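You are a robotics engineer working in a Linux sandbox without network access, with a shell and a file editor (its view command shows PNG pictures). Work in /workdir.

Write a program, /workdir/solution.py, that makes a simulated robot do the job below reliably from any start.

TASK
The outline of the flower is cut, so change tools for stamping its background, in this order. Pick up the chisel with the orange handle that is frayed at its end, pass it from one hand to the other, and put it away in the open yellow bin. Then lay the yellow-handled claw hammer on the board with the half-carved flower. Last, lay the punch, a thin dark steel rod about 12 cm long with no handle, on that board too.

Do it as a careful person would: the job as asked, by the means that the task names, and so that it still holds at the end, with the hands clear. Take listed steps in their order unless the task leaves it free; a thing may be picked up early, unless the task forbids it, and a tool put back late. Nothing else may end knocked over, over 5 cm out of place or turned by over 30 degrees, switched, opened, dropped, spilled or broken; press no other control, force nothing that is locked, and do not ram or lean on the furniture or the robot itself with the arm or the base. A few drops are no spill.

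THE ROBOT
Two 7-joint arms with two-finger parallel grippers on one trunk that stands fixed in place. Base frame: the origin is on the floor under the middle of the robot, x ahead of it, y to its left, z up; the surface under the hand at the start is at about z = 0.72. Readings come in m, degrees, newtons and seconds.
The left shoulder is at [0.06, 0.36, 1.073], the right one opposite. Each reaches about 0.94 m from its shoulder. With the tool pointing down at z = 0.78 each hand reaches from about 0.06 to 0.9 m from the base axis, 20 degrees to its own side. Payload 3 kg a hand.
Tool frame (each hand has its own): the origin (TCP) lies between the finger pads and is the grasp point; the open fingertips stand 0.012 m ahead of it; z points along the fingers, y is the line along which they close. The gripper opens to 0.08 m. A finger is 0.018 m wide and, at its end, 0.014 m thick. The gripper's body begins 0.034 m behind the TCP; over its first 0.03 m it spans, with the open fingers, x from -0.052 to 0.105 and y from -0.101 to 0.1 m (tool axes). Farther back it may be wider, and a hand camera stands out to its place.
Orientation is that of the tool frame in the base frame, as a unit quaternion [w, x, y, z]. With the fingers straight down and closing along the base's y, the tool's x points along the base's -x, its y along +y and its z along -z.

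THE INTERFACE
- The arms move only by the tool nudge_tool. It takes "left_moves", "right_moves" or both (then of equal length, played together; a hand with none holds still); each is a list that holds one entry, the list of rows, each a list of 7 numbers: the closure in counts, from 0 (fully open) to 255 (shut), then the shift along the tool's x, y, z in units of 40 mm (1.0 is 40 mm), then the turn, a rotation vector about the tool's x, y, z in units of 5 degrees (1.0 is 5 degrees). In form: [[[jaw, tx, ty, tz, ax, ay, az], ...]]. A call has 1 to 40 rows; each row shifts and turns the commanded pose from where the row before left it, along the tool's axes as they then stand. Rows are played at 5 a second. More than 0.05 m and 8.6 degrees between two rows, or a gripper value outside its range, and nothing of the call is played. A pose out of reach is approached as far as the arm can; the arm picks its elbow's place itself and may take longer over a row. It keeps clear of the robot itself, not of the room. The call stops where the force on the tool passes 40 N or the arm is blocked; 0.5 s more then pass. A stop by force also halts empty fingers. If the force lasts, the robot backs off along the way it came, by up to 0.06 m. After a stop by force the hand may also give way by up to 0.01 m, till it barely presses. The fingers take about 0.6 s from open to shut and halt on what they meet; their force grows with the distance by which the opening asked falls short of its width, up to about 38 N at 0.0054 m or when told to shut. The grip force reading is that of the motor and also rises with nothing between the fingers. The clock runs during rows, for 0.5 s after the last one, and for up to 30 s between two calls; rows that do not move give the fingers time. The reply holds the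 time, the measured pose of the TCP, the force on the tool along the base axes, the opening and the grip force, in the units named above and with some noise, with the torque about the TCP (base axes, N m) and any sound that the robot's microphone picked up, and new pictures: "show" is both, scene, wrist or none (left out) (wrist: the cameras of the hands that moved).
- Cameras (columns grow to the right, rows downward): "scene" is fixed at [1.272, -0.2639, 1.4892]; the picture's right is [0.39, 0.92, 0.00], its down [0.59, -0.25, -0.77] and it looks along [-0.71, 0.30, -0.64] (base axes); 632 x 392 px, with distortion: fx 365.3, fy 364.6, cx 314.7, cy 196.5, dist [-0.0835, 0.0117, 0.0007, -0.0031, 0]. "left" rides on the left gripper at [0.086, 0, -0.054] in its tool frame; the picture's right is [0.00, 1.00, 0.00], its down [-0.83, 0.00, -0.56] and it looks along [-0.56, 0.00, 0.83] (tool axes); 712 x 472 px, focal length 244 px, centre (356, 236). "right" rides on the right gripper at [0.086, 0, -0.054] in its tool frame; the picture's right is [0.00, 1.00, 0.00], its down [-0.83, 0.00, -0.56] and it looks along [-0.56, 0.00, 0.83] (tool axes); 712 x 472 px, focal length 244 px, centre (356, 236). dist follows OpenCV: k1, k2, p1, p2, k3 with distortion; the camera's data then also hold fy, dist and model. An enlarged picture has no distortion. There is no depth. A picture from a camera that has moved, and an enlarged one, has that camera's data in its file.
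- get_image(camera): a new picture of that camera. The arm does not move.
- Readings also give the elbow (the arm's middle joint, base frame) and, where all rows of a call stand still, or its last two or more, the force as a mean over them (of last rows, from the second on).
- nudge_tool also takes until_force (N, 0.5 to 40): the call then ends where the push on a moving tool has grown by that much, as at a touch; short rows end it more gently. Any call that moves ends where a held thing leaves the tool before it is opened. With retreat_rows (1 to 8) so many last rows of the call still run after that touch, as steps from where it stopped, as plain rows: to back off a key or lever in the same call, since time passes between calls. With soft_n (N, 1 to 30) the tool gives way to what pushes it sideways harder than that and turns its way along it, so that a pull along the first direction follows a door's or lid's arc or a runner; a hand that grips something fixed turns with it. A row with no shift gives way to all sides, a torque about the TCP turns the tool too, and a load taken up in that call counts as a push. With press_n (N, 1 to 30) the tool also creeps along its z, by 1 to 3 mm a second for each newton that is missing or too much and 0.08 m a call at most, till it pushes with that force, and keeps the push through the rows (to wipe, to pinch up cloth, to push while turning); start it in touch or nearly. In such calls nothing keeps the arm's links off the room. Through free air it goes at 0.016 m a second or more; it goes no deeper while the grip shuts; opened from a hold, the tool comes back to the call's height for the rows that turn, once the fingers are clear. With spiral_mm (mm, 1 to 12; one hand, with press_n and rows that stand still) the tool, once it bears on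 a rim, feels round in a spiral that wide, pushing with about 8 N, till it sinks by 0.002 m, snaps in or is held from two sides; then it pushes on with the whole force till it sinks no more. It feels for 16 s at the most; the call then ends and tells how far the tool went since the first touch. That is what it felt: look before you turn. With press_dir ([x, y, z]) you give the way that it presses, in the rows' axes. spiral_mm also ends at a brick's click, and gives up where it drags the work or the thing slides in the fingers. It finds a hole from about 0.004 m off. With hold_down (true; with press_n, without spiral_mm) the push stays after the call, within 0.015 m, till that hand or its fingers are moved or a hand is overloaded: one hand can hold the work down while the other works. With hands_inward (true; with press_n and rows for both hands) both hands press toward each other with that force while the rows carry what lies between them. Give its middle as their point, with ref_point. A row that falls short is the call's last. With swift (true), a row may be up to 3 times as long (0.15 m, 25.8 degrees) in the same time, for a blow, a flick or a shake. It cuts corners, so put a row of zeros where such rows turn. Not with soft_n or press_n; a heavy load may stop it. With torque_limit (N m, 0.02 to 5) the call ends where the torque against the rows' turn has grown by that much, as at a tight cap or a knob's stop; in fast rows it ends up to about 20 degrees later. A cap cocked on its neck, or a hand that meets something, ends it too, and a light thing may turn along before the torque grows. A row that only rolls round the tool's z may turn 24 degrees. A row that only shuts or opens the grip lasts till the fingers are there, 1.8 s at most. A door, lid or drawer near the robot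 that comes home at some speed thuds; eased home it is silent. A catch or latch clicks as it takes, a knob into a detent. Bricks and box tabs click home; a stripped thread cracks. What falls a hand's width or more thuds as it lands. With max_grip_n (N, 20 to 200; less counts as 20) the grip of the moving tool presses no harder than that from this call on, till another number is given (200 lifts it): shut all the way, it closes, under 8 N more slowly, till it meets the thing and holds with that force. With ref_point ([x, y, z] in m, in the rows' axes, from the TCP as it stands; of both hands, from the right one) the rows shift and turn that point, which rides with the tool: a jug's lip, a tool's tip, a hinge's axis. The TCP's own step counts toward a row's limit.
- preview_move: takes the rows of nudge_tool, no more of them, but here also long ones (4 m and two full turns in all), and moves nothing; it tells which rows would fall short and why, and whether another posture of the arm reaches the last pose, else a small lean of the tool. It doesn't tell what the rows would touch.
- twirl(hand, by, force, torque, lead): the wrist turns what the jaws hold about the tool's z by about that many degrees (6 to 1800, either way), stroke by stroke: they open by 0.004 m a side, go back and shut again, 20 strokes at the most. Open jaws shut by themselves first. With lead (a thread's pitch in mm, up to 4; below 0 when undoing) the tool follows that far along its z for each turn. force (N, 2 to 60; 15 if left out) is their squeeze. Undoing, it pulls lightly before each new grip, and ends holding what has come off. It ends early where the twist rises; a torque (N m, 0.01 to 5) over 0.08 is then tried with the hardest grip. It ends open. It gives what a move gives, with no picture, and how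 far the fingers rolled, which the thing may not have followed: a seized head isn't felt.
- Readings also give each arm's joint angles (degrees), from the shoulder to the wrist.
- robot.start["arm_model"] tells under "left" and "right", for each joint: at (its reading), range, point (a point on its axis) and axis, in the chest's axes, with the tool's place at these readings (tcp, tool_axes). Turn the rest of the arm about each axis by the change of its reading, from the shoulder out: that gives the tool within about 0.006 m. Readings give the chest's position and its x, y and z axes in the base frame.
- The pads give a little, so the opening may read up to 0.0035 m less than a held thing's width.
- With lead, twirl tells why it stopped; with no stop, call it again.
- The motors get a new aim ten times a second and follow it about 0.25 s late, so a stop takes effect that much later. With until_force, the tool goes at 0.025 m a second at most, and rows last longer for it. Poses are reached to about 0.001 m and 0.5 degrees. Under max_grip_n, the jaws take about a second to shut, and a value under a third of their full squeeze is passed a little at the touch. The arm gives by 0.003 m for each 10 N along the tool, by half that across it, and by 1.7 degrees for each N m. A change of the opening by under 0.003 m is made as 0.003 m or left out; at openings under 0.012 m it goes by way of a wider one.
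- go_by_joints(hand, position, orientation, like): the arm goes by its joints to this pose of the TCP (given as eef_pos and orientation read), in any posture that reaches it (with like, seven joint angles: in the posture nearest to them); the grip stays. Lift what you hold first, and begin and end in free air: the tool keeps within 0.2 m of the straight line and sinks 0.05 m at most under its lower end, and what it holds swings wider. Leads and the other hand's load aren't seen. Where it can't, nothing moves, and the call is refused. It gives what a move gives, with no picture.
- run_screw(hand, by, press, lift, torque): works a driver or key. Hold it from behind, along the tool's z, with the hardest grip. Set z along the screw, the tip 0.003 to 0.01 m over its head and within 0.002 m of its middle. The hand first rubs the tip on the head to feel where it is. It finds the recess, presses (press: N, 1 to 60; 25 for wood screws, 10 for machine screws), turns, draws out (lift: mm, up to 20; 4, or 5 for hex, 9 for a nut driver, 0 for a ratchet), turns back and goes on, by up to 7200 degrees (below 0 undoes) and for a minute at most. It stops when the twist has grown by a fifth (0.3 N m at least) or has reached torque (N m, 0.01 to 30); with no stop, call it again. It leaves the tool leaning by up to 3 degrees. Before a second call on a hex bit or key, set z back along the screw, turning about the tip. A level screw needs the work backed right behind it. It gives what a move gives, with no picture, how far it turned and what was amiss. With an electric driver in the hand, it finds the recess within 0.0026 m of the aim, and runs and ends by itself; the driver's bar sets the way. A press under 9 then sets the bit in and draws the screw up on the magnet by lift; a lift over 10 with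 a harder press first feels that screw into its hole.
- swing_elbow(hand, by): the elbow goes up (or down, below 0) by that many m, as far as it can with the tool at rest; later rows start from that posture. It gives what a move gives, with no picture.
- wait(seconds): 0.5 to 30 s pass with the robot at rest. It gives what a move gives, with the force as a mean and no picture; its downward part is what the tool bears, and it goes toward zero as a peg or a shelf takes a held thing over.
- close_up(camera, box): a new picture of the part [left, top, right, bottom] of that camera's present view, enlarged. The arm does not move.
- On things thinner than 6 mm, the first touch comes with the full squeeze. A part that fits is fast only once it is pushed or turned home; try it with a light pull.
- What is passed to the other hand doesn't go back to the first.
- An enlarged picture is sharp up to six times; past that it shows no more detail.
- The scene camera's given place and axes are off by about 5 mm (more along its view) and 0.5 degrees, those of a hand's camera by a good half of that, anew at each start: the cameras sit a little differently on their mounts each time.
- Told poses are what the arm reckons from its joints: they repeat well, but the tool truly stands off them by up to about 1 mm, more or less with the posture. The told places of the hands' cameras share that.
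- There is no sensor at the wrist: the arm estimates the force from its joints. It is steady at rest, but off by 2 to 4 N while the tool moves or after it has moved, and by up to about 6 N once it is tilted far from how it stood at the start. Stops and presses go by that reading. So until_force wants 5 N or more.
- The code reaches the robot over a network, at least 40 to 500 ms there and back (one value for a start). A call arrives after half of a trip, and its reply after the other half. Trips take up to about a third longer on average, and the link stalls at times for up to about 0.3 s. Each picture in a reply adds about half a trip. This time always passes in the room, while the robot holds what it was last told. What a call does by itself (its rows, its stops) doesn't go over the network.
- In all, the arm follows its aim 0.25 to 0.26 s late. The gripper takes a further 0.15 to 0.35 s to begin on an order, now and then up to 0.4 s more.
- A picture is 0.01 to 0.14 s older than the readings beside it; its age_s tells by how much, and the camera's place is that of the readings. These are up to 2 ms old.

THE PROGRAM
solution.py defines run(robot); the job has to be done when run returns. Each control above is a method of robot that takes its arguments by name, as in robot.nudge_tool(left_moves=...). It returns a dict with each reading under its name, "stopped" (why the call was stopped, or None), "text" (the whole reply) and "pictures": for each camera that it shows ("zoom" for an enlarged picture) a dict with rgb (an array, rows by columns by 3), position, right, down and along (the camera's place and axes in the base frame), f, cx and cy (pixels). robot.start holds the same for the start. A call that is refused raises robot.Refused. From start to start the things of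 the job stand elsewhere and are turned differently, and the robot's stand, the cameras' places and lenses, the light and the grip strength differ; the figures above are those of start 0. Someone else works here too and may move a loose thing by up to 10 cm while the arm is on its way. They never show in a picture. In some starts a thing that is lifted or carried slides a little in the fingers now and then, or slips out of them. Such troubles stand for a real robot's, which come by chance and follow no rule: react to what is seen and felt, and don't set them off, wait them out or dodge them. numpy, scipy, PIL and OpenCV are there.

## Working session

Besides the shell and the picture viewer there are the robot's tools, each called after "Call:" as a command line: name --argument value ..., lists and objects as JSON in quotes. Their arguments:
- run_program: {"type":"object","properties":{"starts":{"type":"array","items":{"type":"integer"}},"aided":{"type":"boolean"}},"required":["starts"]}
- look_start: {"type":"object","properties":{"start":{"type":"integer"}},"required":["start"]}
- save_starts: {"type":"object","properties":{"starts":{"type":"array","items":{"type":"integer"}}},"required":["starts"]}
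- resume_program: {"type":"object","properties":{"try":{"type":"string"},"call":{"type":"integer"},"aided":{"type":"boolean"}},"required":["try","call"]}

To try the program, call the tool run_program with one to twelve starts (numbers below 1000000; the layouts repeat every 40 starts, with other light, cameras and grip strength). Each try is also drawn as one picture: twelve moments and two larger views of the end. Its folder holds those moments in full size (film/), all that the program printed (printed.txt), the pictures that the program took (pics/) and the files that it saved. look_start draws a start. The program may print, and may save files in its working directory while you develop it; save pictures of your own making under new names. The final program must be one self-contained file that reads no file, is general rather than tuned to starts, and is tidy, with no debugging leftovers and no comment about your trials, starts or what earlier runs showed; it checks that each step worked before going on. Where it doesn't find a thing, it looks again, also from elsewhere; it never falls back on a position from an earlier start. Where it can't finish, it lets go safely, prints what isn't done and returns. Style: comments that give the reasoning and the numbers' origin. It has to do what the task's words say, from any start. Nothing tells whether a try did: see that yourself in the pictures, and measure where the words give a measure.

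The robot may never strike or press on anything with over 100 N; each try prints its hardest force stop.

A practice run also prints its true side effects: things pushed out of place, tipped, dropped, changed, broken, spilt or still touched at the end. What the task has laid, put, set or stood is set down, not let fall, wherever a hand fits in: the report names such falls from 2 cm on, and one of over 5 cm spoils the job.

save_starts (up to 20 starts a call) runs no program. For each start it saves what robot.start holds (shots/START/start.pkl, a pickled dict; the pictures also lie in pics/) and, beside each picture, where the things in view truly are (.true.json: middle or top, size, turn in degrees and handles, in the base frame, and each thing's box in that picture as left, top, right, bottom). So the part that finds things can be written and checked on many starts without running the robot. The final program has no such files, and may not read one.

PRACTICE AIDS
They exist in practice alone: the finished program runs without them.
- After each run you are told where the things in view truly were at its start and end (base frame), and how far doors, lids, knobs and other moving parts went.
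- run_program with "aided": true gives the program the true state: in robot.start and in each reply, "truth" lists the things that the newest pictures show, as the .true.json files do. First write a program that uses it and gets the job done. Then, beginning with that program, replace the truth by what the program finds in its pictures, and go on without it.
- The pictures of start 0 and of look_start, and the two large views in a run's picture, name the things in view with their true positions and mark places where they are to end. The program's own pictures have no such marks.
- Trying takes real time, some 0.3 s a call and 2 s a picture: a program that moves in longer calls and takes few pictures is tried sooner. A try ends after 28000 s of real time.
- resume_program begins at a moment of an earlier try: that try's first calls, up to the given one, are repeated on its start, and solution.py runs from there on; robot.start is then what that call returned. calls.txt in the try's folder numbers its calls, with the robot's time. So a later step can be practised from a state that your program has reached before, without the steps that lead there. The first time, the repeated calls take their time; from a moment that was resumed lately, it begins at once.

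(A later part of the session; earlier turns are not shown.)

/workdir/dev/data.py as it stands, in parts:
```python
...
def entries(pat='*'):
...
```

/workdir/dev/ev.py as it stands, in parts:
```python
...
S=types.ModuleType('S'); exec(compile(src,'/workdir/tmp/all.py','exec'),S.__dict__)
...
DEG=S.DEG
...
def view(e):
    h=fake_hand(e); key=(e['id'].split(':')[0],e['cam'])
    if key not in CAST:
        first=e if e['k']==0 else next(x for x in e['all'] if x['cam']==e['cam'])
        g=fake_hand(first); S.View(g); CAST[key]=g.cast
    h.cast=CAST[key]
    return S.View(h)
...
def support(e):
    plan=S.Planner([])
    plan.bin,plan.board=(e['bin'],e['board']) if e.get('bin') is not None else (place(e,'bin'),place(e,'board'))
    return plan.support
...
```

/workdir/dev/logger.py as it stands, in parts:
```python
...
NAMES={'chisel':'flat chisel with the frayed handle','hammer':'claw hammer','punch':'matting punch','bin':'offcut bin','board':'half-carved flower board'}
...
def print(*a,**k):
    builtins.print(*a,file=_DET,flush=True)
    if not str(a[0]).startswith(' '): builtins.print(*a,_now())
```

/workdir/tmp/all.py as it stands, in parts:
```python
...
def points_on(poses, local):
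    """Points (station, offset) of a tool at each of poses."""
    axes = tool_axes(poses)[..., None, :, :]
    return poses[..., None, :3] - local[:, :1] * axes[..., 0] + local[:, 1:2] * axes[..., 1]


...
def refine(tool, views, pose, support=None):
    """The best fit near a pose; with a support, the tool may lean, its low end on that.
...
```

```bash
cd /workdir; cat src/60_job.py
```

```text
# ---------------------------------------------------------------------------
# The job
# ---------------------------------------------------------------------------

# A camera sees 0.2 m round a spot well enough, so these spots cover the bench.
SCAN = list(grid([0.45, 0.65, 0.85], np.linspace(-0.42, 0.54, 6)))
TRIES = 16


def count_near(spots, point, within):
    return sum(np.linalg.norm(np.subtract(spot[:2], point[:2])) < within for spot in spots)


class Job:
    def __init__(self, robot):
        readings = dict(robot.start)
        self.hands = [Hand(robot, readings, name) for name in ("left", "right")]
        self.plan = Planner(self.hands)
        self.leads = {}                  # for each tool, the spots at which to look first
        self.doubts = defaultdict(list)  # and those at which it only seemed to lie
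        self.vetoes = defaultdict(list)  # those at which a close look did not bear it out
        self.lost = defaultdict(int)     # how often a whole search has not turned it up
        self.laid = {}                   # poses of the tools that were seen on the board
        self.taker = None                # the hand that the chisel was passed to

    # -- getting about --

    def holder(self, tool):
        return next((hand for hand in self.hands if hand.load is tool), None)

    def travel(self, hand, goals, costs, ends=None, alone=False):
        index, way = self.plan.route(hand, goals, costs, ends, alone)
        hand.go(*way)
        return index

    def park(self, hand):
        """Up and out to the hand's own side, where it is in nobody's way."""
        side = hand.arm.side
        if side * hand.pose[1] < 0.55 or hand.pose[2] < 1.0:
            poses = grid([0.42], [0.62 * side], [1.08], -side * np.arange(4) * 45 * DEG, [0])
            costs = self.plan.rate(hand, poses) + np.abs(poses[:, 3] - hand.pose[3])
            self.travel(hand, poses, costs, alone=True)

    def make_room(self, hand, target):
        """Park the other hand if it is near where this one is to work."""
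        other = self.plan.other(hand)
        if other.arm.side * (other.pose[1] - target[1]) < 0.45:
            self.park(other)

    def view(self, xy, distance):
        """A picture from over a spot, by the hand that is at work or else the nearer one."""
        hand = min(self.hands, key=lambda h: (not h.load, np.linalg.norm(h.arm.shoulder[:2] - xy)))
        self.make_room(hand, xy)
        self.travel(hand, *self.plan.viewpoints(hand, np.array([*xy, TABLE]), distance))
        if not hand.load and hand.opening < FULL_OPENING:
            hand.open(FULL_OPENING)
        return View(hand)

    def two_views(self, xy, distance):
        first = self.view(xy, distance)
        self.travel(first.hand, *self.plan.side_steps(first, xy))
        return [first, View(first.hand)]

    # -- finding things --

    def seek(self, box, views):
        """The place of the bin or the board, from these views or else from all over the bench."""
        for spot in [None, *SCAN]:
            if spot is not None:
                views = [views[-1], self.view(spot, 0.42)]
            place = find_box(box, views)
            if place is not None:
                return place
        raise Setback(f"the {box.name} is nowhere to be seen")

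    def survey(self):
        """Find the bin and the board, and note where each tool seems to lie.

        From 0.4 m the cameras pass high over everything.
        """
        spots = [(0.55, 0.27), (0.85, 0.25), (0.55, -0.27), (0.85, -0.25)]
        views = [self.view(spot, 0.4) for spot in spots]
        self.plan.bin = self.seek(BIN, views)
        self.plan.board = self.seek(BOARD, views)
        for tool in (CHISEL, HAMMER, PUNCH):
            fits = [fit._replace(score=fit.score + looks_right(tool, [view], fit))
                    for view in views for fit in tool_fits(tool, [view], self.plan.support)[:3]]
            self.leads[tool] = [fit.where[:2] for fit in best_first(fits)[:4]]

    def search(self, tool):
        """A tool's pose and the views that showed it, or None if it is nowhere.

        Only a look from right above counts; anything like the tool that shows
        farther off is the next spot to look at. The thin punch needs a nearer look.
        """
        spots, looked = list(self.leads[tool]), []
        if self.lost[tool] < 2:
            spots += sorted(SCAN, key=lambda spot: np.linalg.norm(spot - self.leads[tool][0]))
        while spots:
            spot = spots.pop(0)
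            if count_near(looked, spot, 0.05):
                continue
            looked.append(spot)
            try:
                views = self.two_views(spot, 0.25 if tool is PUNCH else 0.32)
            except Slip:
                raise
            except Setback:
                continue
            # Two misses rule a spot out, unless the fit is plain and not a mere dark line.
            fits = [fit for fit in tool_fits(tool, views, self.plan.support)
                    if count_near(self.doubts[tool], fit.where, 0.02) < 2
                    or (fit.score > 0.55 and tool is not PUNCH)]
            if tool is CHISEL and fits and self.plan.in_bin(fits[0].where):
                # In the bin's shade only the handle stands out, but nothing there is like it.
                fits[0] = fits[0]._replace(score=fits[0].score + 0.15)
            right = [fit for fit in fits if looks_right(tool, views, fit, not self.lost[tool])]
            for pose, _ in right[:1]:
                if count_near(looked, pose, 0.09):
                    self.leads[tool] = [pose[:2]]
                    return pose, views
            spots[:0] = [fit.where[:2] for fit in right[:1] or fits[:2] if fit.score > 0.4]
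        self.doubts[tool].clear()
        self.lost[tool] += 1
        return None

    def locate(self, tool):
        found = self.search(tool)
        if not found:
            raise Setback(f"the {tool.name} is nowhere to be seen")
        return found

    def refit(self, box, views, old):
        """The place of the bin or the board in new views, or else from higher up."""
        place = follow_box(box, views, old)
        if place is None:
            place = follow_box(box, self.two_views(old[:2], 0.45), old)
        if place is None:
            raise Setback(f"the {box.name} cannot be made out")
        return place

    # -- picking up and setting down --

    def hover(self, choices, height):
        """Bring a hand over the best grip or drag that it can get to, and return that one."""
        for options in sorted(filter(None, choices), key=lambda options: options[0].cost):
            hand, poses = options[0].hand, np.array([option.pose for option in options])
            self.make_room(hand, poses[0])
            try:
                index, way = self.plan.route(hand, raised(poses, height),
                                             np.array([option.cost for option in options]), poses)
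            except Setback:
                continue
            hand.open(getattr(options[index], "opening", FULL_OPENING))
            hand.go(*way)
            return options[index]
        return None

    def choices(self, hands, tool, found, style, onward):
        """For each hand its grips; onward(grip) is the cost of going on from one."""
        pose, views = found
        clutter, choices = clutter_around(views[0], tool, pose), []
        for hand in hands:
            later, grips = {}, []
            for grip in self.plan.grips(hand, tool, pose, style, clutter):
                if grip.hold not in later and len(later) < 8:
                    later[grip.hold] = onward(grip)
                if np.isfinite(later.get(grip.hold, np.inf)):
                    grips.append(grip._replace(cost=grip.cost + later[grip.hold]))
            choices.append(sorted(grips, key=lambda grip: grip.cost))
        return choices

    def draw_out(self, hands, tool, found, style):
        """Draw a tool that none of hands can take to a better place.

        0.003 m below the touch, the fingertip presses with 4 to 9 N.
        """
        pose, views = found
        clutter = clutter_around(views[0], tool, pose)
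        shifts, costs = self.plan.shifts(hands, tool, pose, style, clutter)
        drag = self.hover([self.plan.drags(hand, tool, pose, shifts, costs, clutter)
                           for hand in self.hands], 0.03)
        if drag is None:
            raise Setback(f"no hand can get at the {tool.name}")
        hand = drag.hand
        touched = hand.feel(raised(drag.pose, -0.007), creep=0.014)
        if touched and hand.pose[2] < drag.pose[2] + 0.007:
            pressed = raised(hand.pose, -0.003)
            hand.feel(pressed, force=20)
            hand.open(FULL_OPENING - 2 * drag.closing)
            if drag.shift.any():
                hand.feel(shifted(hand.pose, drag.shift), force=20)
        else:
            hand.failed.append(drag.pose)
        hand.go(raised(hand.pose, 0.04))

    def close_in(self, grip, tool, found):
        """Come down over a grip with two more looks; returns the grip's pose as they show it."""
        hand, goal, (pose, views) = grip.hand, grip.pose, found
        for height in (HOVER, 0.04):
            if height < HOVER:
                hand.go(raised(goal, height))
            view = View(hand)
            seen = confirm(tool, view, pose)
            if seen is None:
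                # The hand's own shadow can hide a dark tool. If it was found at the
                # same spot once more, it has not been moved.
                if not count_near(self.vetoes[tool], found[0], 0.012):
                    self.vetoes[tool].append(found[0])
                    raise Setback(f"the {tool.name} is no longer where it was")
            elif pose[4] != tool.dip:
                # One picture alone cannot tell how far away a leaning tool is.
                views = [*views, view]
                seen = refine(tool, views, pose, self.plan.support).where
                old, new = points_on(np.array([pose, seen]), np.array([[grip.hold.station, 0]]))
                goal, pose = goal + [*(new - old)[0], 0, 0], seen
            elif height == HOVER:
                goal, pose = moved_along(goal, place_of(pose), place_of(seen)), seen
        return goal

    def pick(self, hands, tool, found, style, onward):
        """Take up a tool that was found, and return the hand that has it."""
        grip = self.hover(self.choices(hands, tool, found, style, onward), HOVER)
        if grip is None:
            self.draw_out(hands, tool, found, style)
            raise Setback(f"the {tool.name} lay where no hand could take it")
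        hand, pose, goal = grip.hand, found[0], self.close_in(grip, tool, found)
        hold, expected = grip.hold, tool.width_at(grip.hold.station)
        if hand.feel(goal, creep=0.005):
            hold = hold._replace(depth=hold.depth + hand.pose[2] - goal[2])
            if hold.depth > deepest(expected):
                hand.failed.append(goal)
                self.doubts[tool].append(pose)
                raise Setback(f"the fingers came down on something by the {tool.name}")
            hand.go(raised(hand.pose, 0.0015))
        # The pads give by up to 0.0035 m, and a blade is 0.003 m or 0.012 m by how it lies.
        width = hand.shut()
        if width < EMPTY or abs(width - expected) > 0.008:
            hand.open(grip.opening)
            hand.failed.append(goal)
            self.doubts[tool].append(pose)
            raise Setback(f"the fingers missed the {tool.name}")
        hand.take(tool, hold)
        if self.plan.in_bin(pose):
            hand.go(at_height(goal, hand.carry_height + BIN_RIM - BOARD_TOP))
        else:
            hand.taken_from = goal
            hand.go(at_height(goal, max(hand.carry_height, goal[2] + 0.03)))
        return hand

    def set_down(self, hand, goal):
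        """Lower the load till it bears, let go and rise.

        A tool that has swung round in the fingers is levelled by what it comes down
        on; the hammer takes 12 N for that. If it jams on its end, the hand goes on
        slantwise, away from that end. The aim lies deep enough to reach the bench.
        """
        if np.linalg.norm(hand.pose[:2] - goal[:2]) > 0.01 or abs(hand.pose[3] - goal[3]) > 5 * DEG:
            self.travel(hand, at_height(goal[None], hand.carry_height), np.zeros(1), goal[None])
        force = 12 if hand.load is HAMMER else 8
        away = (-np.sign(hand.load.heavy_end(hand.hold))
                * heading(place_of(held_pose(goal, hand.hold))[2]))
        for _ in range(2):
            touched = hand.feel(raised(goal, -0.035), force=force, creep=0.049)
            # It may have slid down in the fingers, but no farther than to their tips.
            high = hand.pose[2] - goal[2]
            if touched and high < TIP - PAD + hand.width / 2:
                hand.open(hand.width + 0.014)
                hand.go(raised(hand.pose, HOVER))
                return
            goal = goal + [*away * high / 2, 0, 0, 0]
        hand.failed.append(goal)
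        raise Setback(f"the {hand.load.name} does not come to lie")

    def put_back(self, hand):
        self.make_room(hand, hand.taken_from)
        self.leads[hand.load] = [hand.taken_from[:2]]
        self.set_down(hand, hand.taken_from)

    # -- the chisel --

    def hand_over(self, giver):
        """The giver holds the chisel upright and the other hand takes it from above."""
        taker = self.plan.other(giver)
        self.park(taker)
        self.travel(giver, *self.plan.meeting(giver, taker))
        goals = taking_poses(held_pose(giver.pose, giver.hold))
        above = raised(goals, 0.06)
        taker.open(FULL_OPENING)
        index = self.travel(taker, above, self.plan.rate(taker, above), goals)
        giver.check_load()
        giver.hold = station_by_butt(giver)
        goal = goals[index]
        goal[:3] = taking_poses(held_pose(giver.pose, giver.hold))[0, :3]
        if taker.feel(goal):
            # The tip has met the hand's body; it belongs 0.012 m farther out.
            taker.go(raised(taker.pose, 0.012))
        if taker.shut() < EMPTY:
            taker.open(FULL_OPENING)
            taker.go(raised(goal, 0.1))
            self.park(taker)
            self.put_back(giver)
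            raise Setback("the blade was missed")
        taker.take(CHISEL, HANGING)
        self.taker = taker
        taker.taken_from = at_height(goal, self.plan.support(goal[:2]) + 0.02)
        giver.open(0.06)
        giver.go(backed_off(giver.pose, 0.1))
        taker.check_load()

    def put_in_bin(self, hand):
        self.make_room(hand, self.plan.bin)
        for _ in range(4):
            planned, hold = self.plan.bin, hand.hold
            ways, costs = self.plan.bin_ways(hand, hold)
            index = self.travel(hand, ways[:, 0], costs + 0.4 * np.abs(ways[:, 0, 3] - hand.pose[3]))
            view = View(hand)
            if hold.dip != HANGING.dip:
                hand.hold = dip_by_handle(hand, view)
            self.plan.bin = self.refit(BIN, [view], planned)
            if about_same(planned, self.plan.bin) and abs(hand.hold.dip - hold.dip) < 10 * DEG:
                break
        else:
            raise Setback("the bin does not stay where it was seen")
        way = moved_along(ways[index], planned, self.plan.bin)
        self.travel(hand, way[:1], np.zeros(1))
        if hold.dip == HANGING.dip:
            # The height at which the butt meets the floor tells how far the blade has slid.
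            touched = hand.feel(raised(way[1], -0.025), creep=0.04)
            slid = hand.pose[2] - way[1, 2] + 0.004
            if not touched or slid > 0.03:
                hand.go(at_height(hand.pose, way[0, 2]))
                raise Setback("the chisel did not find the bin's floor")
            hand.hold = hold._replace(station=hold.station + slid)
            way = self.plan.bin_ways(hand, hand.hold)[0][index]
            way[:, 3] = hand.pose[3]
        if len(way) > 2:
            hand.feel(*way[1:-1], force=14)
        if hand.feel(way[-1], force=12, creep=0.006) and hand.pose[2] > way[-1, 2] + 0.004:
            hand.failed.append(way[-1])
            hand.go(at_height(hand.pose, way[0, 2]))
            raise Setback("the chisel met something on its way into the bin")
        hand.open(hand.width + 0.02)
        self.leads[CHISEL] = [self.plan.bin[:2]]
        hand.go(raised(hand.pose, 0.1))

    def stray_chisel(self):
        """The chisel as found, or None if it is in the bin with no blade sticking out.

        The walls may hide it, so if it was let go over the bin and is nowhere else, it is in.
        """
        if not self.plan.in_bin(np.array([*self.leads[CHISEL][0], TABLE])):
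            found = self.locate(CHISEL)
        elif found := self.search(CHISEL):
            self.plan.bin = self.refit(BIN, found[1], self.plan.bin)
        else:
            return None
        pose, views = found
        if self.plan.in_bin(pose) and not self.plan.grips(
                self.taker, CHISEL, pose, BY_BLADE, clutter_around(views[0], CHISEL, pose)):
            return None
        return found

    def stow_chisel(self):
        """Once it has been passed, only the taking hand may pick the chisel up again."""
        def into_bin(hand):
            return self.plan.bin_ways(hand, HANGING)[1].min()

        def by_blade(grip):
            too_flat = np.inf if grip.hold.dip > 0 else 4 * shortfall(grip.hold.dip, BIN_DIP)
            return too_flat + into_bin(grip.hand)
        if not self.taker:
            if not self.holder(CHISEL):
                giver = self.pick(self.hands, CHISEL, self.locate(CHISEL), BY_HANDLE,
                                  lambda grip: into_bin(self.plan.other(grip.hand)))
                giver.hold = station_by_butt(giver)
            self.hand_over(self.holder(CHISEL))
        for _ in range(3):
            if self.taker.load:
                self.put_in_bin(self.taker)
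            found = self.stray_chisel()
            if not found:
                return
            self.pick([self.taker], CHISEL, found, BY_BLADE, by_blade)
            self.taker.hold = dip_by_handle(self.taker, View(self.taker))
        raise Setback("the chisel does not stay in the bin")

    # -- the hammer and the punch --

    def look_at_board(self):
        """See where the board is, and which of the tools laid on it lie within its edges.

        The hammer's outline has the claw on both sides, hence the 0.01 m of grace.
        """
        view = self.view(self.plan.board[:2], 0.32)
        self.plan.board = self.refit(BOARD, [view], self.plan.board)
        for tool, pose in list(self.laid.items()):
            self.leads[tool] = [self.laid.pop(tool)[:2]]
            seen = confirm(tool, view, pose)
            pose = self.locate(tool)[0] if seen is None else seen
            if board_margin(tool, pose, self.plan.board) > -0.01:
                self.laid[tool] = pose

    def lay(self, tool):
        def places(hand, hold):
            return self.plan.board_places(hand, tool, hold, self.laid.get(HAMMER))
        hand = self.holder(tool)
        if hand:
            self.look_at_board()
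        else:
            self.laid.pop(tool, None)
            hand = self.pick(self.hands, tool, self.locate(tool),
                             BY_NECK if tool is HAMMER else BY_SHANK,
                             lambda grip: places(grip.hand, grip.hold)[1].min(initial=np.inf))
        self.make_room(hand, self.plan.board)
        for _ in range(3):
            planned = self.plan.board
            poses, costs = places(hand, hand.hold)
            goal = poses[self.travel(hand, at_height(poses, hand.carry_height + 0.01), costs, poses)]
            view = View(hand)
            # A handle that has swung up blinds the camera; then the look afterwards has to do.
            may_blind = tool is HAMMER and np.cos(hand.hold.dip) < 0
            if may_blind and follow_box(BOARD, [view], planned) is None:
                break
            self.plan.board = self.refit(BOARD, [view], planned)
            if about_same(planned, self.plan.board):
                break
        else:
            raise Setback("the board does not stay where it was seen")
        self.set_down(hand, goal)
        self.laid[tool] = tool.lying(place_of(held_pose(hand.pose, hand.hold)), BOARD_TOP)
        self.look_at_board()
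        if tool not in self.laid:
            raise Setback(f"the {tool.name} is not on the board")

    # -- the whole --

    def persist(self, step, *args):
        """Try a step till it works, and tell whether it did.

        A grip that has led nowhere twice is given up for another one.
        """
        stuck = 0
        for _ in range(TRIES):
            try:
                if stuck >= 2:
                    stuck = 0
                    self.free_hands()
                step(*args)
                return True
            except Slip as slip:
                print(f"Once more: {slip}.")
                self.leads[slip.tool] = slip.spots
            except Setback as setback:
                print(f"Once more: {setback}.")
            stuck = stuck + 1 if any(hand.load for hand in self.hands) else 0
        return False

    def work(self):
        """Do the steps in their order; returns those that are not done."""
        todo = ["putting the chisel into the bin", "laying the hammer", "laying the punch"]
        if not (self.persist(self.survey) and self.persist(self.stow_chisel)):
            return todo
        for _ in range(3):
            if not self.persist(self.lay, HAMMER):
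                return todo[1:]
            if not self.persist(self.lay, PUNCH):
                return todo[2:]
            if HAMMER in self.laid:
                return []
        return todo[1:2]

    def free_hands(self):
        for hand in self.hands:
            if hand.load:
                self.put_back(hand)
                hand.failed.append(hand.taken_from)

    def clear_hands(self):
        self.free_hands()
        for hand in sorted(self.hands, key=lambda hand: -hand.arm.side * hand.pose[1]):
            self.park(hand)


def run(robot):
    job = Job(robot)
    left_over = job.work()
    if not job.persist(job.clear_hands):
        left_over.append("clearing the hands")
    print(f"Not done: {', '.join(left_over)}." if left_over else "The job is done.")
```

```bash
cd /workdir; cat dev/ev.py dev/showm.py dev/data.py dev/logger.py; ls runs | tail -15; cat runs/034_start267/printed.txt | head -40
```

```text
import sys,types,importlib.util,glob,time
sys.path[:0]=['/workdir','/workdir/dev']
from data import *
src=''.join(open(f).read() for f in sorted(glob.glob('/workdir/src/[0-6]*.py')))
S=types.ModuleType('S'); exec(compile(src,'/workdir/tmp/all.py','exec'),S.__dict__)
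open('/workdir/tmp/all.py','w').write(src)
DEG=S.DEG
def fake_hand(e):
    h=e['hands'][e['cam']=='right']
    return types.SimpleNamespace(cast=None,picture=lambda:pic(e),pose=h['pose'],axes=S.tool_axes(h['pose']),width=h['width'],hold=h['hold'] and S.Hold(*h['hold']),load=h['load'] and getattr(S,h['load'].upper()))
CAST={}
def view(e):
    h=fake_hand(e); key=(e['id'].split(':')[0],e['cam'])
    if key not in CAST:
        first=e if e['k']==0 else next(x for x in e['all'] if x['cam']==e['cam'])
        g=fake_hand(first); S.View(g); CAST[key]=g.cast
    h.cast=CAST[key]
    return S.View(h)
def place(e,n):
    t=e['truth'][NAMES[n]]; y=(t['yaw']-90*(n in('hammer','bin')))*DEG; c=np.array(t['centre'][:2])
    if n=='hammer': c=c-0.005*S.across(y)
    return np.array([*c,y])
def support(e):
    plan=S.Planner([])
    plan.bin,plan.board=(e['bin'],e['board']) if e.get('bin') is not None else (place(e,'bin'),place(e,'board'))
    return plan.support
def err(p,t,period=2*np.pi):
    return np.r_[S.to_local(p,t)*1000,S.wrap(p[2]-t[2],period)/DEG]
def draw(v,rgb,tool,pose,col=(0,255,0)):
    for r in tool.rods:
        if r.colour:
            q=v.pixels(S.points_on(pose,np.array([r.start,r.end]))).astype(int)
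            cv2.line(rgb,tuple(map(int,q[0])),tuple(map(int,q[1])),col,1); cv2.circle(rgb,tuple(map(int,q[0])),2,col,1)
np.set_printoptions(precision=2,suppress=True,linewidth=200)
def job_at(e):
    """A Job whose hands stand as in a log entry."""
    from scipy.spatial.transform import Rotation
    robot=types.SimpleNamespace(start=dict(e['start']),Refused=Exception)
    job=S.Job(robot)
    for h,d in zip(job.hands,e['hands']):
        r=h.readings; r[h.name+'_joint angles']=np.degrees(d['q']); r[h.name+'_eef_pos']=d['pose'][:3]; r[h.name+'_grip_width']=d['width']
        r[h.name+'_orientation']=np.roll(Rotation.from_matrix(S.tool_axes(d['pose'])).as_quat(),1)
        if d['load']: h.load=getattr(S,d['load'].upper()); h.hold=S.Hold(*d['hold'])
    job.plan.bin,job.plan.board=e['bin'],e['board']
    return job
"""showm.py RUN_START:k ... : pictures from several runs"""
import sys; sys.path.insert(0,'/workdir/dev')
from data import *
ims=[]; cache={}
for a in sys.argv[1:]:
    run,k=a.split(':')
    if run not in cache: cache[run]=list(entries(run.replace('_','_start')))
    e=cache[run][int(k)]; im=pic(e)['rgb'][:,:,::-1].copy()
    cv2.putText(im,f"{a} {e['why']}",(5,18),0,0.55,(255,255,255),2); ims.append(im)
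n=2 if len(ims)<=4 else 3
while len(ims)%n: ims.append(0*ims[0])
m=np.vstack([np.hstack(ims[i:i+n]) for i in range(0,len(ims),n)])
cv2.imwrite('/workdir/tmp/m.png',m if n==2 else cv2.resize(m,None,fx=0.8,fy=0.8,interpolation=cv2.INTER_AREA))
import pickle,glob,cv2,numpy as np
NAMES={'chisel':'flat chisel with the frayed handle','hammer':'claw hammer','punch':'matting punch','bin':'offcut bin','board':'half-carved flower board'}
def entries(pat='*'):
    for f in sorted(glob.glob(f'/workdir/runs/{pat}/log.pkl')):
        d=pickle.load(open(f,'rb'))
        if not isinstance(d,dict) or 'log' not in d: continue
        for k,e in enumerate(d['log']):
            e['id']=f.split('/')[-2].replace('start','')+f':{k}'; e['start']=d['start']; e['k']=k
        for e in d['log']:
            e['all']=d['log']
            yield e
def pic(e):
    p=dict(e['pic']); p['rgb']=cv2.imdecode(p['rgb'],1)
    for k in ('position','right','down','along'): p[k]=np.array(p[k])
    return p


# ---- development logging ----
import pickle, sys, time
NAMES={'chisel':'flat chisel with the frayed handle','hammer':'claw hammer','punch':'matting punch','bin':'offcut bin','board':'half-carved flower board'}
_LOG=[]; _T={}; _JOB=[]
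np.set_printoptions(precision=3,suppress=True,linewidth=200)
def _note(r):
    for t in r.get('truth') or []:
        old=_T.get(t['name'])
        if old and np.linalg.norm(np.array(old['centre'])-t['centre'])>0.004 and not any(h.load and NAMES[h.load.name]==t['name'] for h in _JOB[0].hands) and 'pink' not in t['name'] and 'chip' not in t['name']:
            print('   MOVED',t['name'],old['centre'],old.get('yaw'),'->',t['centre'],t.get('yaw'),t.get('tilt'))
        _T[t['name']]=t
def _now(): return 't=%.0f'%_JOB[0].hands[0].readings['time_s']
def _true(n):
    t=_T.get(NAMES[n])
    if not t: return None
    y=(t['yaw']-90*(n in('hammer','bin')))*DEG; c=np.array(t['centre'][:2])
    return np.array([*(c-0.005*across(y)*(n=='hammer')),y])
def _err(n,p):
    t=_true(n)
    return '' if t is None else 'err %s'%np.round(np.r_[to_local(p,t)*1000,wrap(p[2]-t[2],np.pi if n in('board','punch') else 2*np.pi)/DEG],1)
def _picture(h):
    r=h.robot.get_image(camera=h.name); _note(r); p=dict(r['pictures'][h.name]); hands=_JOB[0].hands
    for g in hands:
        if g.load and NAMES[g.load.name] in _T:
            t=_T[NAMES[g.load.name]]; e=held_pose(g.pose,g.hold)
            print('   inhand',g.name,g.load.name,'off',g.axes.T@(np.array(t['centre'])-e[:3]),'tilt',t['tilt'],'exp',round(abs(wrap(e[4],np.pi))/DEG),'w',g.width,_now())
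    p['rgb']=cv2.imencode('.png',p['rgb'])[1]
    f=sys._getframe(2); why=[]
    while f and len(why)<3: why.append(f.f_code.co_name); f=f.f_back
    _LOG.append(dict(cam=h.name,pic=p,truth=dict(_T),seen=[t['name'] for t in r.get('truth') or []],hands=[dict(q=g.q,pose=g.pose,width=g.width,load=g.load and g.load.name,hold=g.hold and tuple(g.hold)) for g in hands],why='<'.join(why),bin=_JOB[0].plan.bin,board=_JOB[0].plan.board))
    return r['pictures'][h.name]
Hand.picture=_picture
def _wrap(owner,name,say):
    fn=owner[name] if isinstance(owner,dict) else getattr(owner,name)
    def new(*a,**k):
        out=fn(*a,**k)
        text=say(out,*a,**k)
        if text: print(' ',name,text,_now(),'pic',len(_LOG)-1)
        return out
    owner.__setitem__(name,new) if isinstance(owner,dict) else setattr(owner,name,new)
_G=globals()
for _n in ('find_box','follow_box'): _wrap(_G,_n,lambda o,box,views,old=None:f"{box.name} {o} {'' if o is None else _err(box.name,o)}")
_wrap(_G,'tool_fits',lambda o,tool,views,s:len(views)>1 and tool.name+' '+' | '.join('%s dip %.0f s%.2f f%.2f'%(f.where[:3],f.where[4]/DEG,f.score,np.fmax.reduce([firmness(tool,v,f.where) for v in views])) for f in o[:3:2])+' '+_err(tool.name,place_of(o[0].where))+' true z %s'%(_T.get(NAMES[tool.name]) or {'centre':[0]})['centre'][-1])
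def _conf(o,tool,view,pose):
    f=refine(tool,[view],pose)
    return f"{tool.name} {'OK' if o is not None else 'NO'} s{np.nanmean(tool_contrasts(tool,view,f.where[None])):.2f} shown {np.isfinite(tool_contrasts(tool,view,f.where[None])).mean():.2f} d {np.round(to_local(f.where,place_of(pose))*1000,1)} {wrap(f.where[3]-pose[3])/DEG:.1f} {_err(tool.name,place_of(f.where))}"
_wrap(_G,'confirm',_conf)
_wrap(_G,'station_by_butt',lambda o,h:'%.3f -> %.3f'%(h.hold.station,o.station))
_wrap(_G,'dip_by_handle',lambda o,h,v:'%.0f -> %.0f'%(h.hold.dip/DEG,o.dip/DEG))
_wrap(Job,'hover',lambda g,*a:'None' if g is None else f"{g.hand.name} {g.pose[:3]} yaw {g.pose[3]/DEG:.0f} pitch {g.pose[4]/DEG:.0f} cost {g.cost:.1f} "+(f"st {g.hold.station} depth {g.hold.depth:.4f} open {g.opening:.3f}" if isinstance(g,Grip) else f"DRAG {g.closing} {g.shift}"))
_wrap(Hand,'shut',lambda o,h:f"{h.name} {o}")
_wrap(Hand,'feel',lambda o,h,*way,**k:f"{h.name} {o} dz {h.pose[2]-way[-1][2]:.4f} z {h.pose[2]:.4f} F {h.reading('force')} {k}")
_wrap(Hand,'play',lambda o,h,rows,**k:o and not k and f"{h.name} STOPPED {o[:150]}")
_wrap(Job,'look_at_board',lambda o,s:' '.join(f"{t.name} margin {board_margin(t,p,s.plan.board):.3f}" for t,p in s.laid.items()))
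_init=Job.__init__
def _new_init(s,robot):
    _init(s,robot); _JOB.append(s); _note(robot.start)
Job.__init__=_new_init
_run=run
def run(robot):
    t0=time.time()
    try: _run(robot)
    finally:
        print('real',round(time.time()-t0),'cpu',round(time.process_time()),_now())
        pickle.dump(dict(log=_LOG,start={k:v for k,v in robot.start.items() if k!='pictures'}),open('log.pkl','wb'))
# the details go to a file, so that only setbacks are shown
import builtins
_DET=open('detail.txt','w')
def print(*a,**k):
    builtins.print(*a,file=_DET,flush=True)
    if not str(a[0]).startswith(' '): builtins.print(*a,_now())
033_start255
033_start256
033_start257
034_start258
034_start259
034_start260
034_start261
034_start262
034_start263
034_start264
034_start265
034_start266
034_start267
034_start268
034_start269
Once more: the chisel slipped out of the fingers. t=98
Once more: the chisel is no longer where it was. t=134
Once more: the fingers missed the chisel. t=182
Once more: the fingers missed the chisel. t=233
Once more: the punch lay where no hand could take it. t=565
Once more: the punch lay where no hand could take it. t=617
The job is done. t=673
real 2023 cpu 305 t=673 t=673
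```

```bash
cd /workdir; cut -c1-220 runs/034_start267/detail.txt | sed -n 15,75p
```

```text
   inhand left chisel off [ 0.001  0.001 -0.001] tilt 91 exp 90 w 0.0035 t=89
  follow_box bin [0.665 0.246 3.017] err [-8.  -4.3 -0.1] t=89 pic 10
Once more: the chisel slipped out of the fingers.
   MOVED flat chisel with the frayed handle [0.588, 0.235, 0.977] -103.0 -> [0.603, 0.237, 0.83] 85.0 90
  tool_fits chisel [0.582 0.576 0.82 ] dip -69 s0.22 fnan | [0.531 0.558 0.806] dip -52 s0.22 f-0.05 err [335.7  50.7 118.4] true z 0.83 t=103 pic 12
  tool_fits chisel [0.601 0.228 0.829] dip -78 s0.33 f0.83 | [0.927 0.356 0.734] dip 3 s0.27 f-0.03 err [ -8.7   1.  175.2] true z 0.83 t=118 pic 14
  follow_box bin [0.66  0.25  3.026] err [-1.8 -8.   0.4] t=118 pic 14
  hover left [0.598 0.212 0.908] yaw -100 pitch 5 cost 2.4 st 0.078 depth 0.0030 open 0.034 t=134 pic 14
  confirm chisel NO s0.31 shown 1.00 d [-7.2  1.8] -3.2 err [ -1.7  -1.4 172. ] t=134 pic 15
Once more: the chisel is no longer where it was.
  tool_fits chisel [0.837 0.402 0.734] dip 3 s0.31 f0.11 | [0.931 0.362 0.734] dip 3 s0.27 f0.00 err [ 184.4 -218.3   96.4] true z 0.83 t=140 pic 17
  tool_fits chisel [ 0.593 -0.028  0.813] dip -43 s0.22 f0.11 | [ 0.603 -0.038  0.802] dip -35 s0.20 f0.05 err [-265.   -13.5  -56.8] true z 0.83 t=152 pic 19
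  tool_fits chisel [0.609 0.25  0.831] dip -89 s0.52 f0.72 | [0.835 0.403 0.734] dip 3 s0.33 f0.16 err [ 13.7  -5.1 169.7] true z 0.83 t=162 pic 21
  follow_box bin [0.658 0.241 3.021] err [-0.7  0.9  0.1] t=162 pic 21
  hover left [0.609 0.249 0.912] yaw -105 pitch -8 cost 2.5 st 0.078 depth 0.0030 open 0.034 t=172 pic 21
  confirm chisel OK s0.59 shown 1.00 d [ 5.1 -0.6] 0.1 err [  8.8  -3.6 169.9] t=172 pic 22
  confirm chisel OK s0.60 shown 1.00 d [ 3.6 -0.8] 4.8 err [ 10.5  -3.6 174.1] t=174 pic 23
  feel left False dz 0.0000 z 0.9120 F [-0.3  1.   1. ] {'creep': 0.005} t=178 pic 23
  shut left 0.0 t=180 pic 23
Once more: the fingers missed the chisel.
  tool_fits chisel [0.603 0.243 0.828] dip -75 s0.26 f0.48 | [0.871 0.105 0.805] dip -51 s0.24 f0.01 err [ 5.6  2.8 64.7] true z 0.83 t=188 pic 25
  tool_fits chisel [0.563 0.521 0.734] dip 3 s0.26 fnan | [0.67  0.445 0.734] dip 3 s0.25 fnan err [276.9  76.8 -37.5] true z 0.83 t=199 pic 27
  tool_fits chisel [0.612 0.249 0.831] dip -90 s0.57 f0.74 | [0.84  0.403 0.734] dip 3 s0.31 f0.16 err [ 13.2  -5.1 156.5] true z 0.83 t=208 pic 29
  follow_box bin [0.654 0.241 3.024] err [2.9 1.4 0.3] t=208 pic 29
  hover left [0.612 0.249 0.912] yaw -121 pitch -8 cost 2.4 st 0.078 depth 0.0030 open 0.034 t=223 pic 29
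  confirm chisel OK s0.62 shown 1.00 d [6.  1.8] 4.6 err [  7.   -4.3 161.1] t=223 pic 30
  confirm chisel OK s0.60 shown 1.00 d [2.6 1.5] 3.0 err [ 10.3  -5.4 159.4] t=225 pic 31
  feel left False dz -0.0005 z 0.9115 F [0.8 0.  1.3] {'creep': 0.005} t=230 pic 31
  shut left 0.0 t=231 pic 31
Once more: the fingers missed the chisel.
  tool_fits chisel [0.551 0.528 0.792] dip -40 s0.23 fnan | [0.569 0.496 0.808] dip -55 s0.21 fnan err [282.4  89.2 -98.8] true z 0.83 t=238 pic 33
  tool_fits chisel [0.578 0.501 0.734] dip 3 s0.25 fnan | [0.54  0.439 0.809] dip -55 s0.22 f0.22 err [258.3  59.3 -56.9] true z 0.83 t=250 pic 35
  tool_fits chisel [0.605 0.234 0.83 ] dip -81 s0.50 f0.56 | [0.935 0.348 0.734] dip 3 s0.32 fnan err [ -2.6  -0.8 159.9] true z 0.83 t=260 pic 37
  tool_fits chisel [0.604 0.236 0.831] dip -84 s0.34 f0.61 | [0.621 0.263 0.82 ] dip -63 s0.26 f0.08 err [ -1.3   0.9 158.2] true z 0.83 t=272 pic 39
  tool_fits chisel [0.601 0.249 0.831] dip -87 s0.35 f0.70 | [0.864 0.432 0.821] dip -70 s0.28 fnan err [  11.4    5.2 -155.6] true z 0.83 t=284 pic 41
  tool_fits chisel [0.605 0.238 0.829] dip -79 s0.47 f0.54 | [0.838 0.4   0.734] dip 3 s0.34 fnan err [ 1.2  0.  87. ] true z 0.83 t=298 pic 43
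  tool_fits chisel [0.873 0.449 0.734] dip 3 s0.29 f0.29 | [0.547 0.196 0.738] dip 3 s0.26 fnan err [ 243.5 -240.6  104.1] true z 0.83 t=310 pic 45
  tool_fits chisel [ 0.678 -0.37   0.752] dip 3 s0.21 fnan | [0.741 0.287 0.738] dip 3 s0.21 fnan err [-593.8 -146.9 -163.6] true z 0.83 t=329 pic 47
  tool_fits chisel [0.84  0.408 0.734] dip 3 s0.36 f0.21 | [0.611 0.244 0.808] dip -50 s0.26 f0.68 err [ 198.6 -211.9   97.1] true z 0.83 t=340 pic 49
  tool_fits chisel [0.468 0.296 0.734] dip 3 s0.21 fnan | [0.557 0.314 0.738] dip 3 s0.21 fnan err [ 42.  143.1  54.2] true z 0.83 t=350 pic 51
  tool_fits chisel [0.608 0.23  0.815] dip -58 s0.40 f0.61 | [0.614 0.207 0.83 ] dip -83 s0.27 f-0.09 err [-6.3 -3.4 19. ] true z 0.83 t=362 pic 53
  tool_fits chisel [0.831 0.391 0.734] dip 3 s0.25 f-0.07 | [ 0.527 -0.085  0.734] dip 3 s0.21 fnan err [ 180.6 -205.7  101.8] true z 0.83 t=376 pic 55
  tool_fits chisel [0.875 0.452 0.734] dip 3 s0.28 f0.25 | [0.608 0.569 0.734] dip 3 s0.26 fnan err [ 246.4 -241.3  103.4] true z 0.83 t=389 pic 57
  tool_fits chisel [0.412 0.084 0.734] dip 3 s0.20 fnan | [ 0.468 -0.046  0.752] dip 3 s0.15 f-0.00 err [-175.2  173.2   40.1] true z 0.83 t=399 pic 59
  tool_fits chisel [ 0.821 -0.136  0.734] dip 3 s0.23 fnan | [0.85  0.129 0.734] dip 3 s0.22 fnan err [-343.5 -259.8 -158.4] true z 0.83 t=410 pic 61
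  tool_fits chisel [ 0.719 -0.275  0.823] dip -51 s0.23 f0.10 | [ 0.547 -0.267  0.752] dip 3 s0.22 fnan err [-494.  -175.8  -52.7] true z 0.83 t=422 pic 63
  tool_fits chisel [ 0.538 -0.213  0.752] dip 3 s0.21 f0.22 | [ 0.343 -0.213  0.734] dip 3 s0.20 fnan err [-454.6   11.7    5.7] true z 0.83 t=435 pic 65
  tool_fits chisel [ 0.658 -0.304  0.752] dip 3 s0.21 f0.35 | [ 0.648 -0.514  0.752] dip 3 s0.20 fnan err [-531.  -118.8 -171. ] true z 0.83 t=446 pic 67
  tool_fits chisel [ 0.699 -0.168  0.734] dip 3 s0.26 f0.33 | [ 0.687 -0.169  0.734] dip 3 s0.25 f0.38 err [-390.5 -142.9  -15.4] true z 0.83 t=459 pic 69
  tool_fits hammer [0.902 0.037 0.734] dip 0 s0.67 f0.88 | [0.901 0.037 0.734] dip 0 s0.67 f0.87 err [ 3.7  0.2 -0.3] true z 0.734 t=474 pic 71
  hover right [0.814 0.019 0.737] yaw 192 pitch 24 cost 1.7 st -0.088 depth 0.0030 open 0.051 t=491 pic 71
  confirm hammer OK s0.74 shown 0.71 d [-2.6  2.5] -0.2 err [ 1.1  2.7 -0.5] t=491 pic 72
  confirm hammer OK s0.72 shown 0.56 d [ 1.1 -0.2] 0.6 err [2.2 2.5 0.1] t=493 pic 73
  feel right False dz 0.0005 z 0.7372 F [ 1.   2.6 -0.3] {'creep': 0.005} t=497 pic 73
  shut right 0.0276 t=499 pic 73
   inhand right hammer off [-0.001 -0.006  0.   ] tilt 0 exp 0 w 0.0276 t=506
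  follow_box board [ 0.598 -0.253  1.546] err [-2.6  1.6 -0.4] t=506 pic 74
  follow_box board [ 0.598 -0.253  1.546] err [-2.6  1.6 -0.4] t=506 pic 74
  feel right True dz 0.0356 z 0.7553 F [ 0.1  0.4 -7.9] {'force': 12, 'creep': 0.049} t=514 pic 74
   MOVED claw hammer [0.604, -0.236, 0.836] -1.0 -> [0.604, -0.236, 0.752] -1.0 1
  follow_box board [ 0.597 -0.254  1.546] err [-2.5  0.8 -0.4] t=520 pic 75
```

```bash
cd /workdir; python3 dev/showm.py 034_267:14 034_267:15 034_267:21 034_267:22 034_267:23 034_267:31
```

```text
(no output)
```

View /workdir/tmp/m.png

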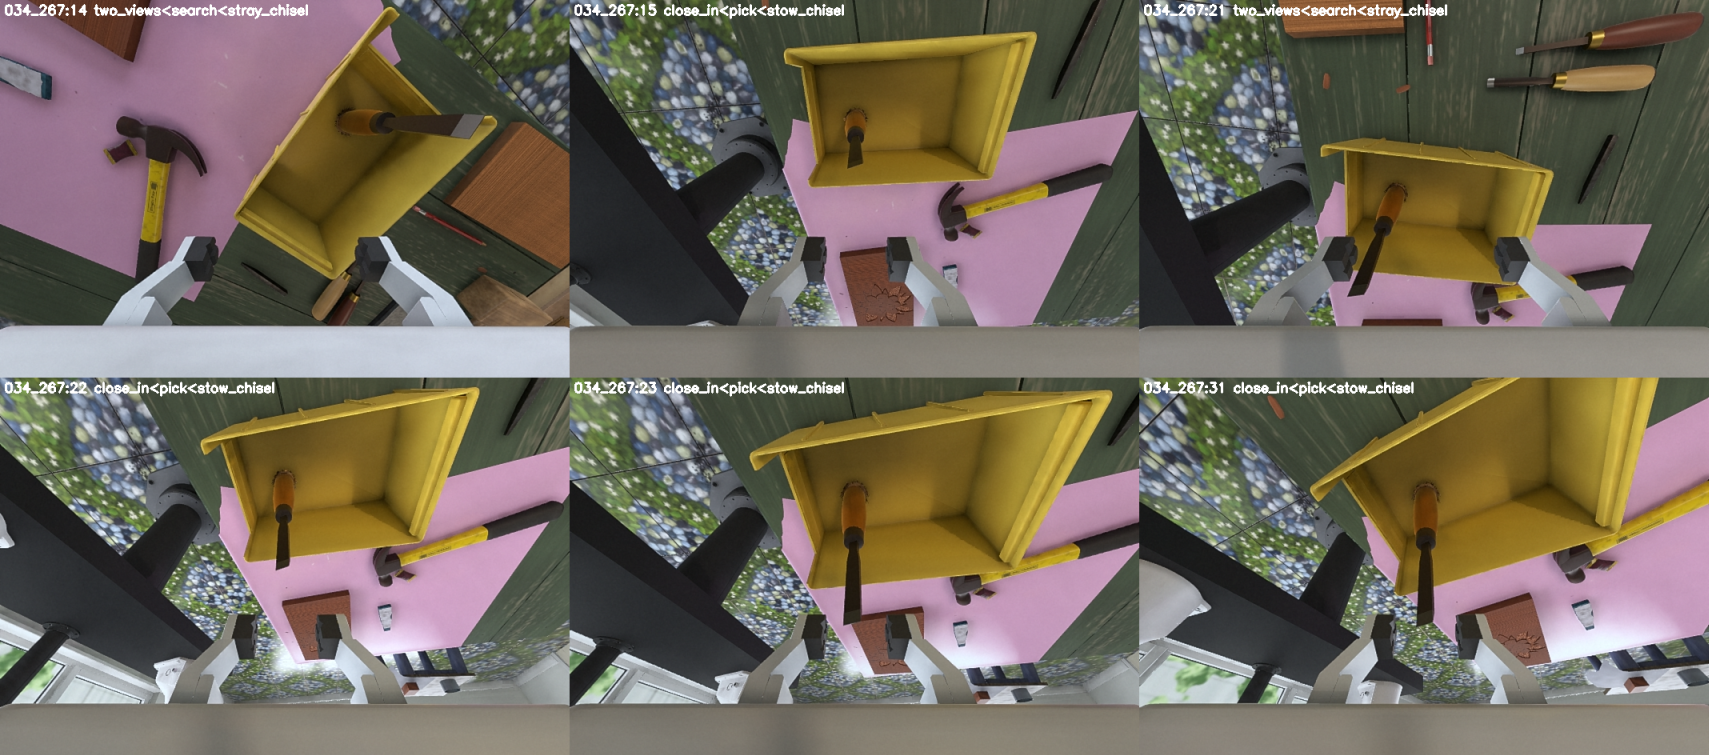

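```bash
cd /workdir; cat tmp/x4.py dev/exp.sh dev/ed.py; grep -n "" runs/034_start267/calls.txt | sed -n 45,75p | cut -c1-160
cat > tmp/t1.py <<'E'
import sys; sys.path.insert(0,'/workdir/dev')
from ev import *
E=list(entries('034_start267'))
sup=support(E[21]); t=E[21]['truth'][NAMES['chisel']]; print(t)
def tip(p): return S.points_on(p,np.array([[0.078,0]]))[0]
true=np.array([*t['centre'][:2],t['centre'][2]+0.078])
for ks in ([20,21],[20,21,22,23],[20,21,14],[20,21,13],[13,14],[13,14,15],[20,21,14,22,23],[28,29],[28,29,14],[36,37],[36,37,21],[36,37,22,23]):
    V=[view(E[k]) for k in ks]
    f=S.refine(S.CHISEL,V,np.array([0.609,0.25,0.831,-1.8,-89*DEG]),sup)
    print(ks,[round(E[k]['hands'][0]['pose'][3]/DEG) for k in ks],round(f.score,2),f.where[:3],round(f.where[4]/DEG),(tip(f.where)-true)*1000)
E
python3 tmp/t1.py
```

```text
def _run(robot):
    job=Job(robot); L,R=job.hands
    spot=L.pose[:2]
    L.go(raised(L.pose,0.05))
    job.taker=L
    job.survey(); job.leads[CHISEL]=[spot]
    print('ok',job.persist(job.stow_chisel))
    job.persist(job.clear_hands)
#!/bin/bash
# exp.sh file : logging build with _run() replaced by the experiment
cd /workdir
cat src/[0-6]*.py dev/logger.py $1 > solution.py
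python3 -m py_compile solution.py && wc -l solution.py
def sub(p,*pairs):
    s=open(p).read()
    for a,b in zip(pairs[::2],pairs[1::2]):
        assert s.count(a)==1,(p,s.count(a),a)
        s=s.replace(a,b)
    open(p,'w').write(s)
def cut(p,a,b,new):
    s=open(p).read(); assert s.count(a)==1,(a,s.count(a)); i=s.index(a); j=s.index(b,i) if b else len(s)
    open(p,'w').write(s[:i]+new+s[j:])
45:45 118.3 s nudge_tool
46:46 118.5 s get_image
47:47 129.6 s nudge_tool
48:48 133.9 s nudge_tool
49:49 134.1 s get_image
50:50 136.4 s nudge_tool
51:51 138.3 s nudge_tool
52:52 138.4 s get_image
53:53 140.1 s nudge_tool
54:54 140.3 s get_image
55:55 149.6 s nudge_tool
56:56 149.8 s get_image
57:57 151.6 s nudge_tool
58:58 151.7 s get_image
59:59 159.8 s nudge_tool
60:60 160.0 s get_image
61:61 161.7 s nudge_tool
62:62 161.9 s get_image
63:63 169.9 s nudge_tool
64:64 171.6 s nudge_tool
65:65 171.7 s get_image
66:66 173.5 s nudge_tool
67:67 173.7 s get_image
68:68 176.5 s nudge_tool
69:69 178.2 s nudge_tool
70:70 180.1 s nudge_tool
71:71 181.8 s nudge_tool
72:72 184.1 s nudge_tool
73:73 185.8 s nudge_tool
74:74 186.0 s get_image
75:75 187.7 s nudge_tool
{'name': 'flat chisel with the frayed handle', 'centre': [0.603, 0.237, 0.83], 'size': [0.211, 0.038, 0.038], 'yaw': 85.0, 'tilt': 90, 'foot_top_z': [0.724, 0.935]}
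[20, 21] [-90, -90] 0.51 [0.61 0.25 0.83] -90 [ 6.64 12.73  1.  ]
[20, 21, 22, 23] [-90, -90, -105, -105] 0.53 [0.61 0.25 0.83] -90 [ 5.73 12.86  1.  ]
[20, 21, 14] [-90, -90, 30] 0.31 [0.61 0.25 0.83] -89 [ 7.99 14.72  0.99]
[20, 21, 13] [-90, -90, 30] 0.39 [0.61 0.25 0.83] -88 [3.7  8.37 0.94]
[13, 14] [30, 30] 0.35 [0.6  0.24 0.83] -88 [0.05 0.22 0.86]
[13, 14, 15] [30, 30, -100] 0.34 [0.6  0.24 0.83] -89 [ 1.38 -0.36  0.97]
[20, 21, 14, 22, 23] [-90, -90, 30, -105, -105] 0.39 [0.61 0.25 0.83] -90 [ 5.74 12.9   1.  ]
[28, 29] [-120, -120] 0.55 [0.61 0.25 0.83] -88 [10.62 17.52  0.92]
[28, 29, 14] [-120, -120, 30] 0.37 [0.61 0.25 0.83] -88 [12.36 19.36  0.85]
[36, 37] [-120, -120] 0.58 [0.61 0.25 0.83] -88 [10.94 17.57  0.88]
[36, 37, 21] [-120, -120, -90] 0.54 [0.61 0.25 0.83] -87 [10.58 19.14  0.83]
[36, 37, 22, 23] [-120, -120, -105, -105] 0.52 [0.61 0.25 0.83] -89 [5.08 7.79 0.97]
```

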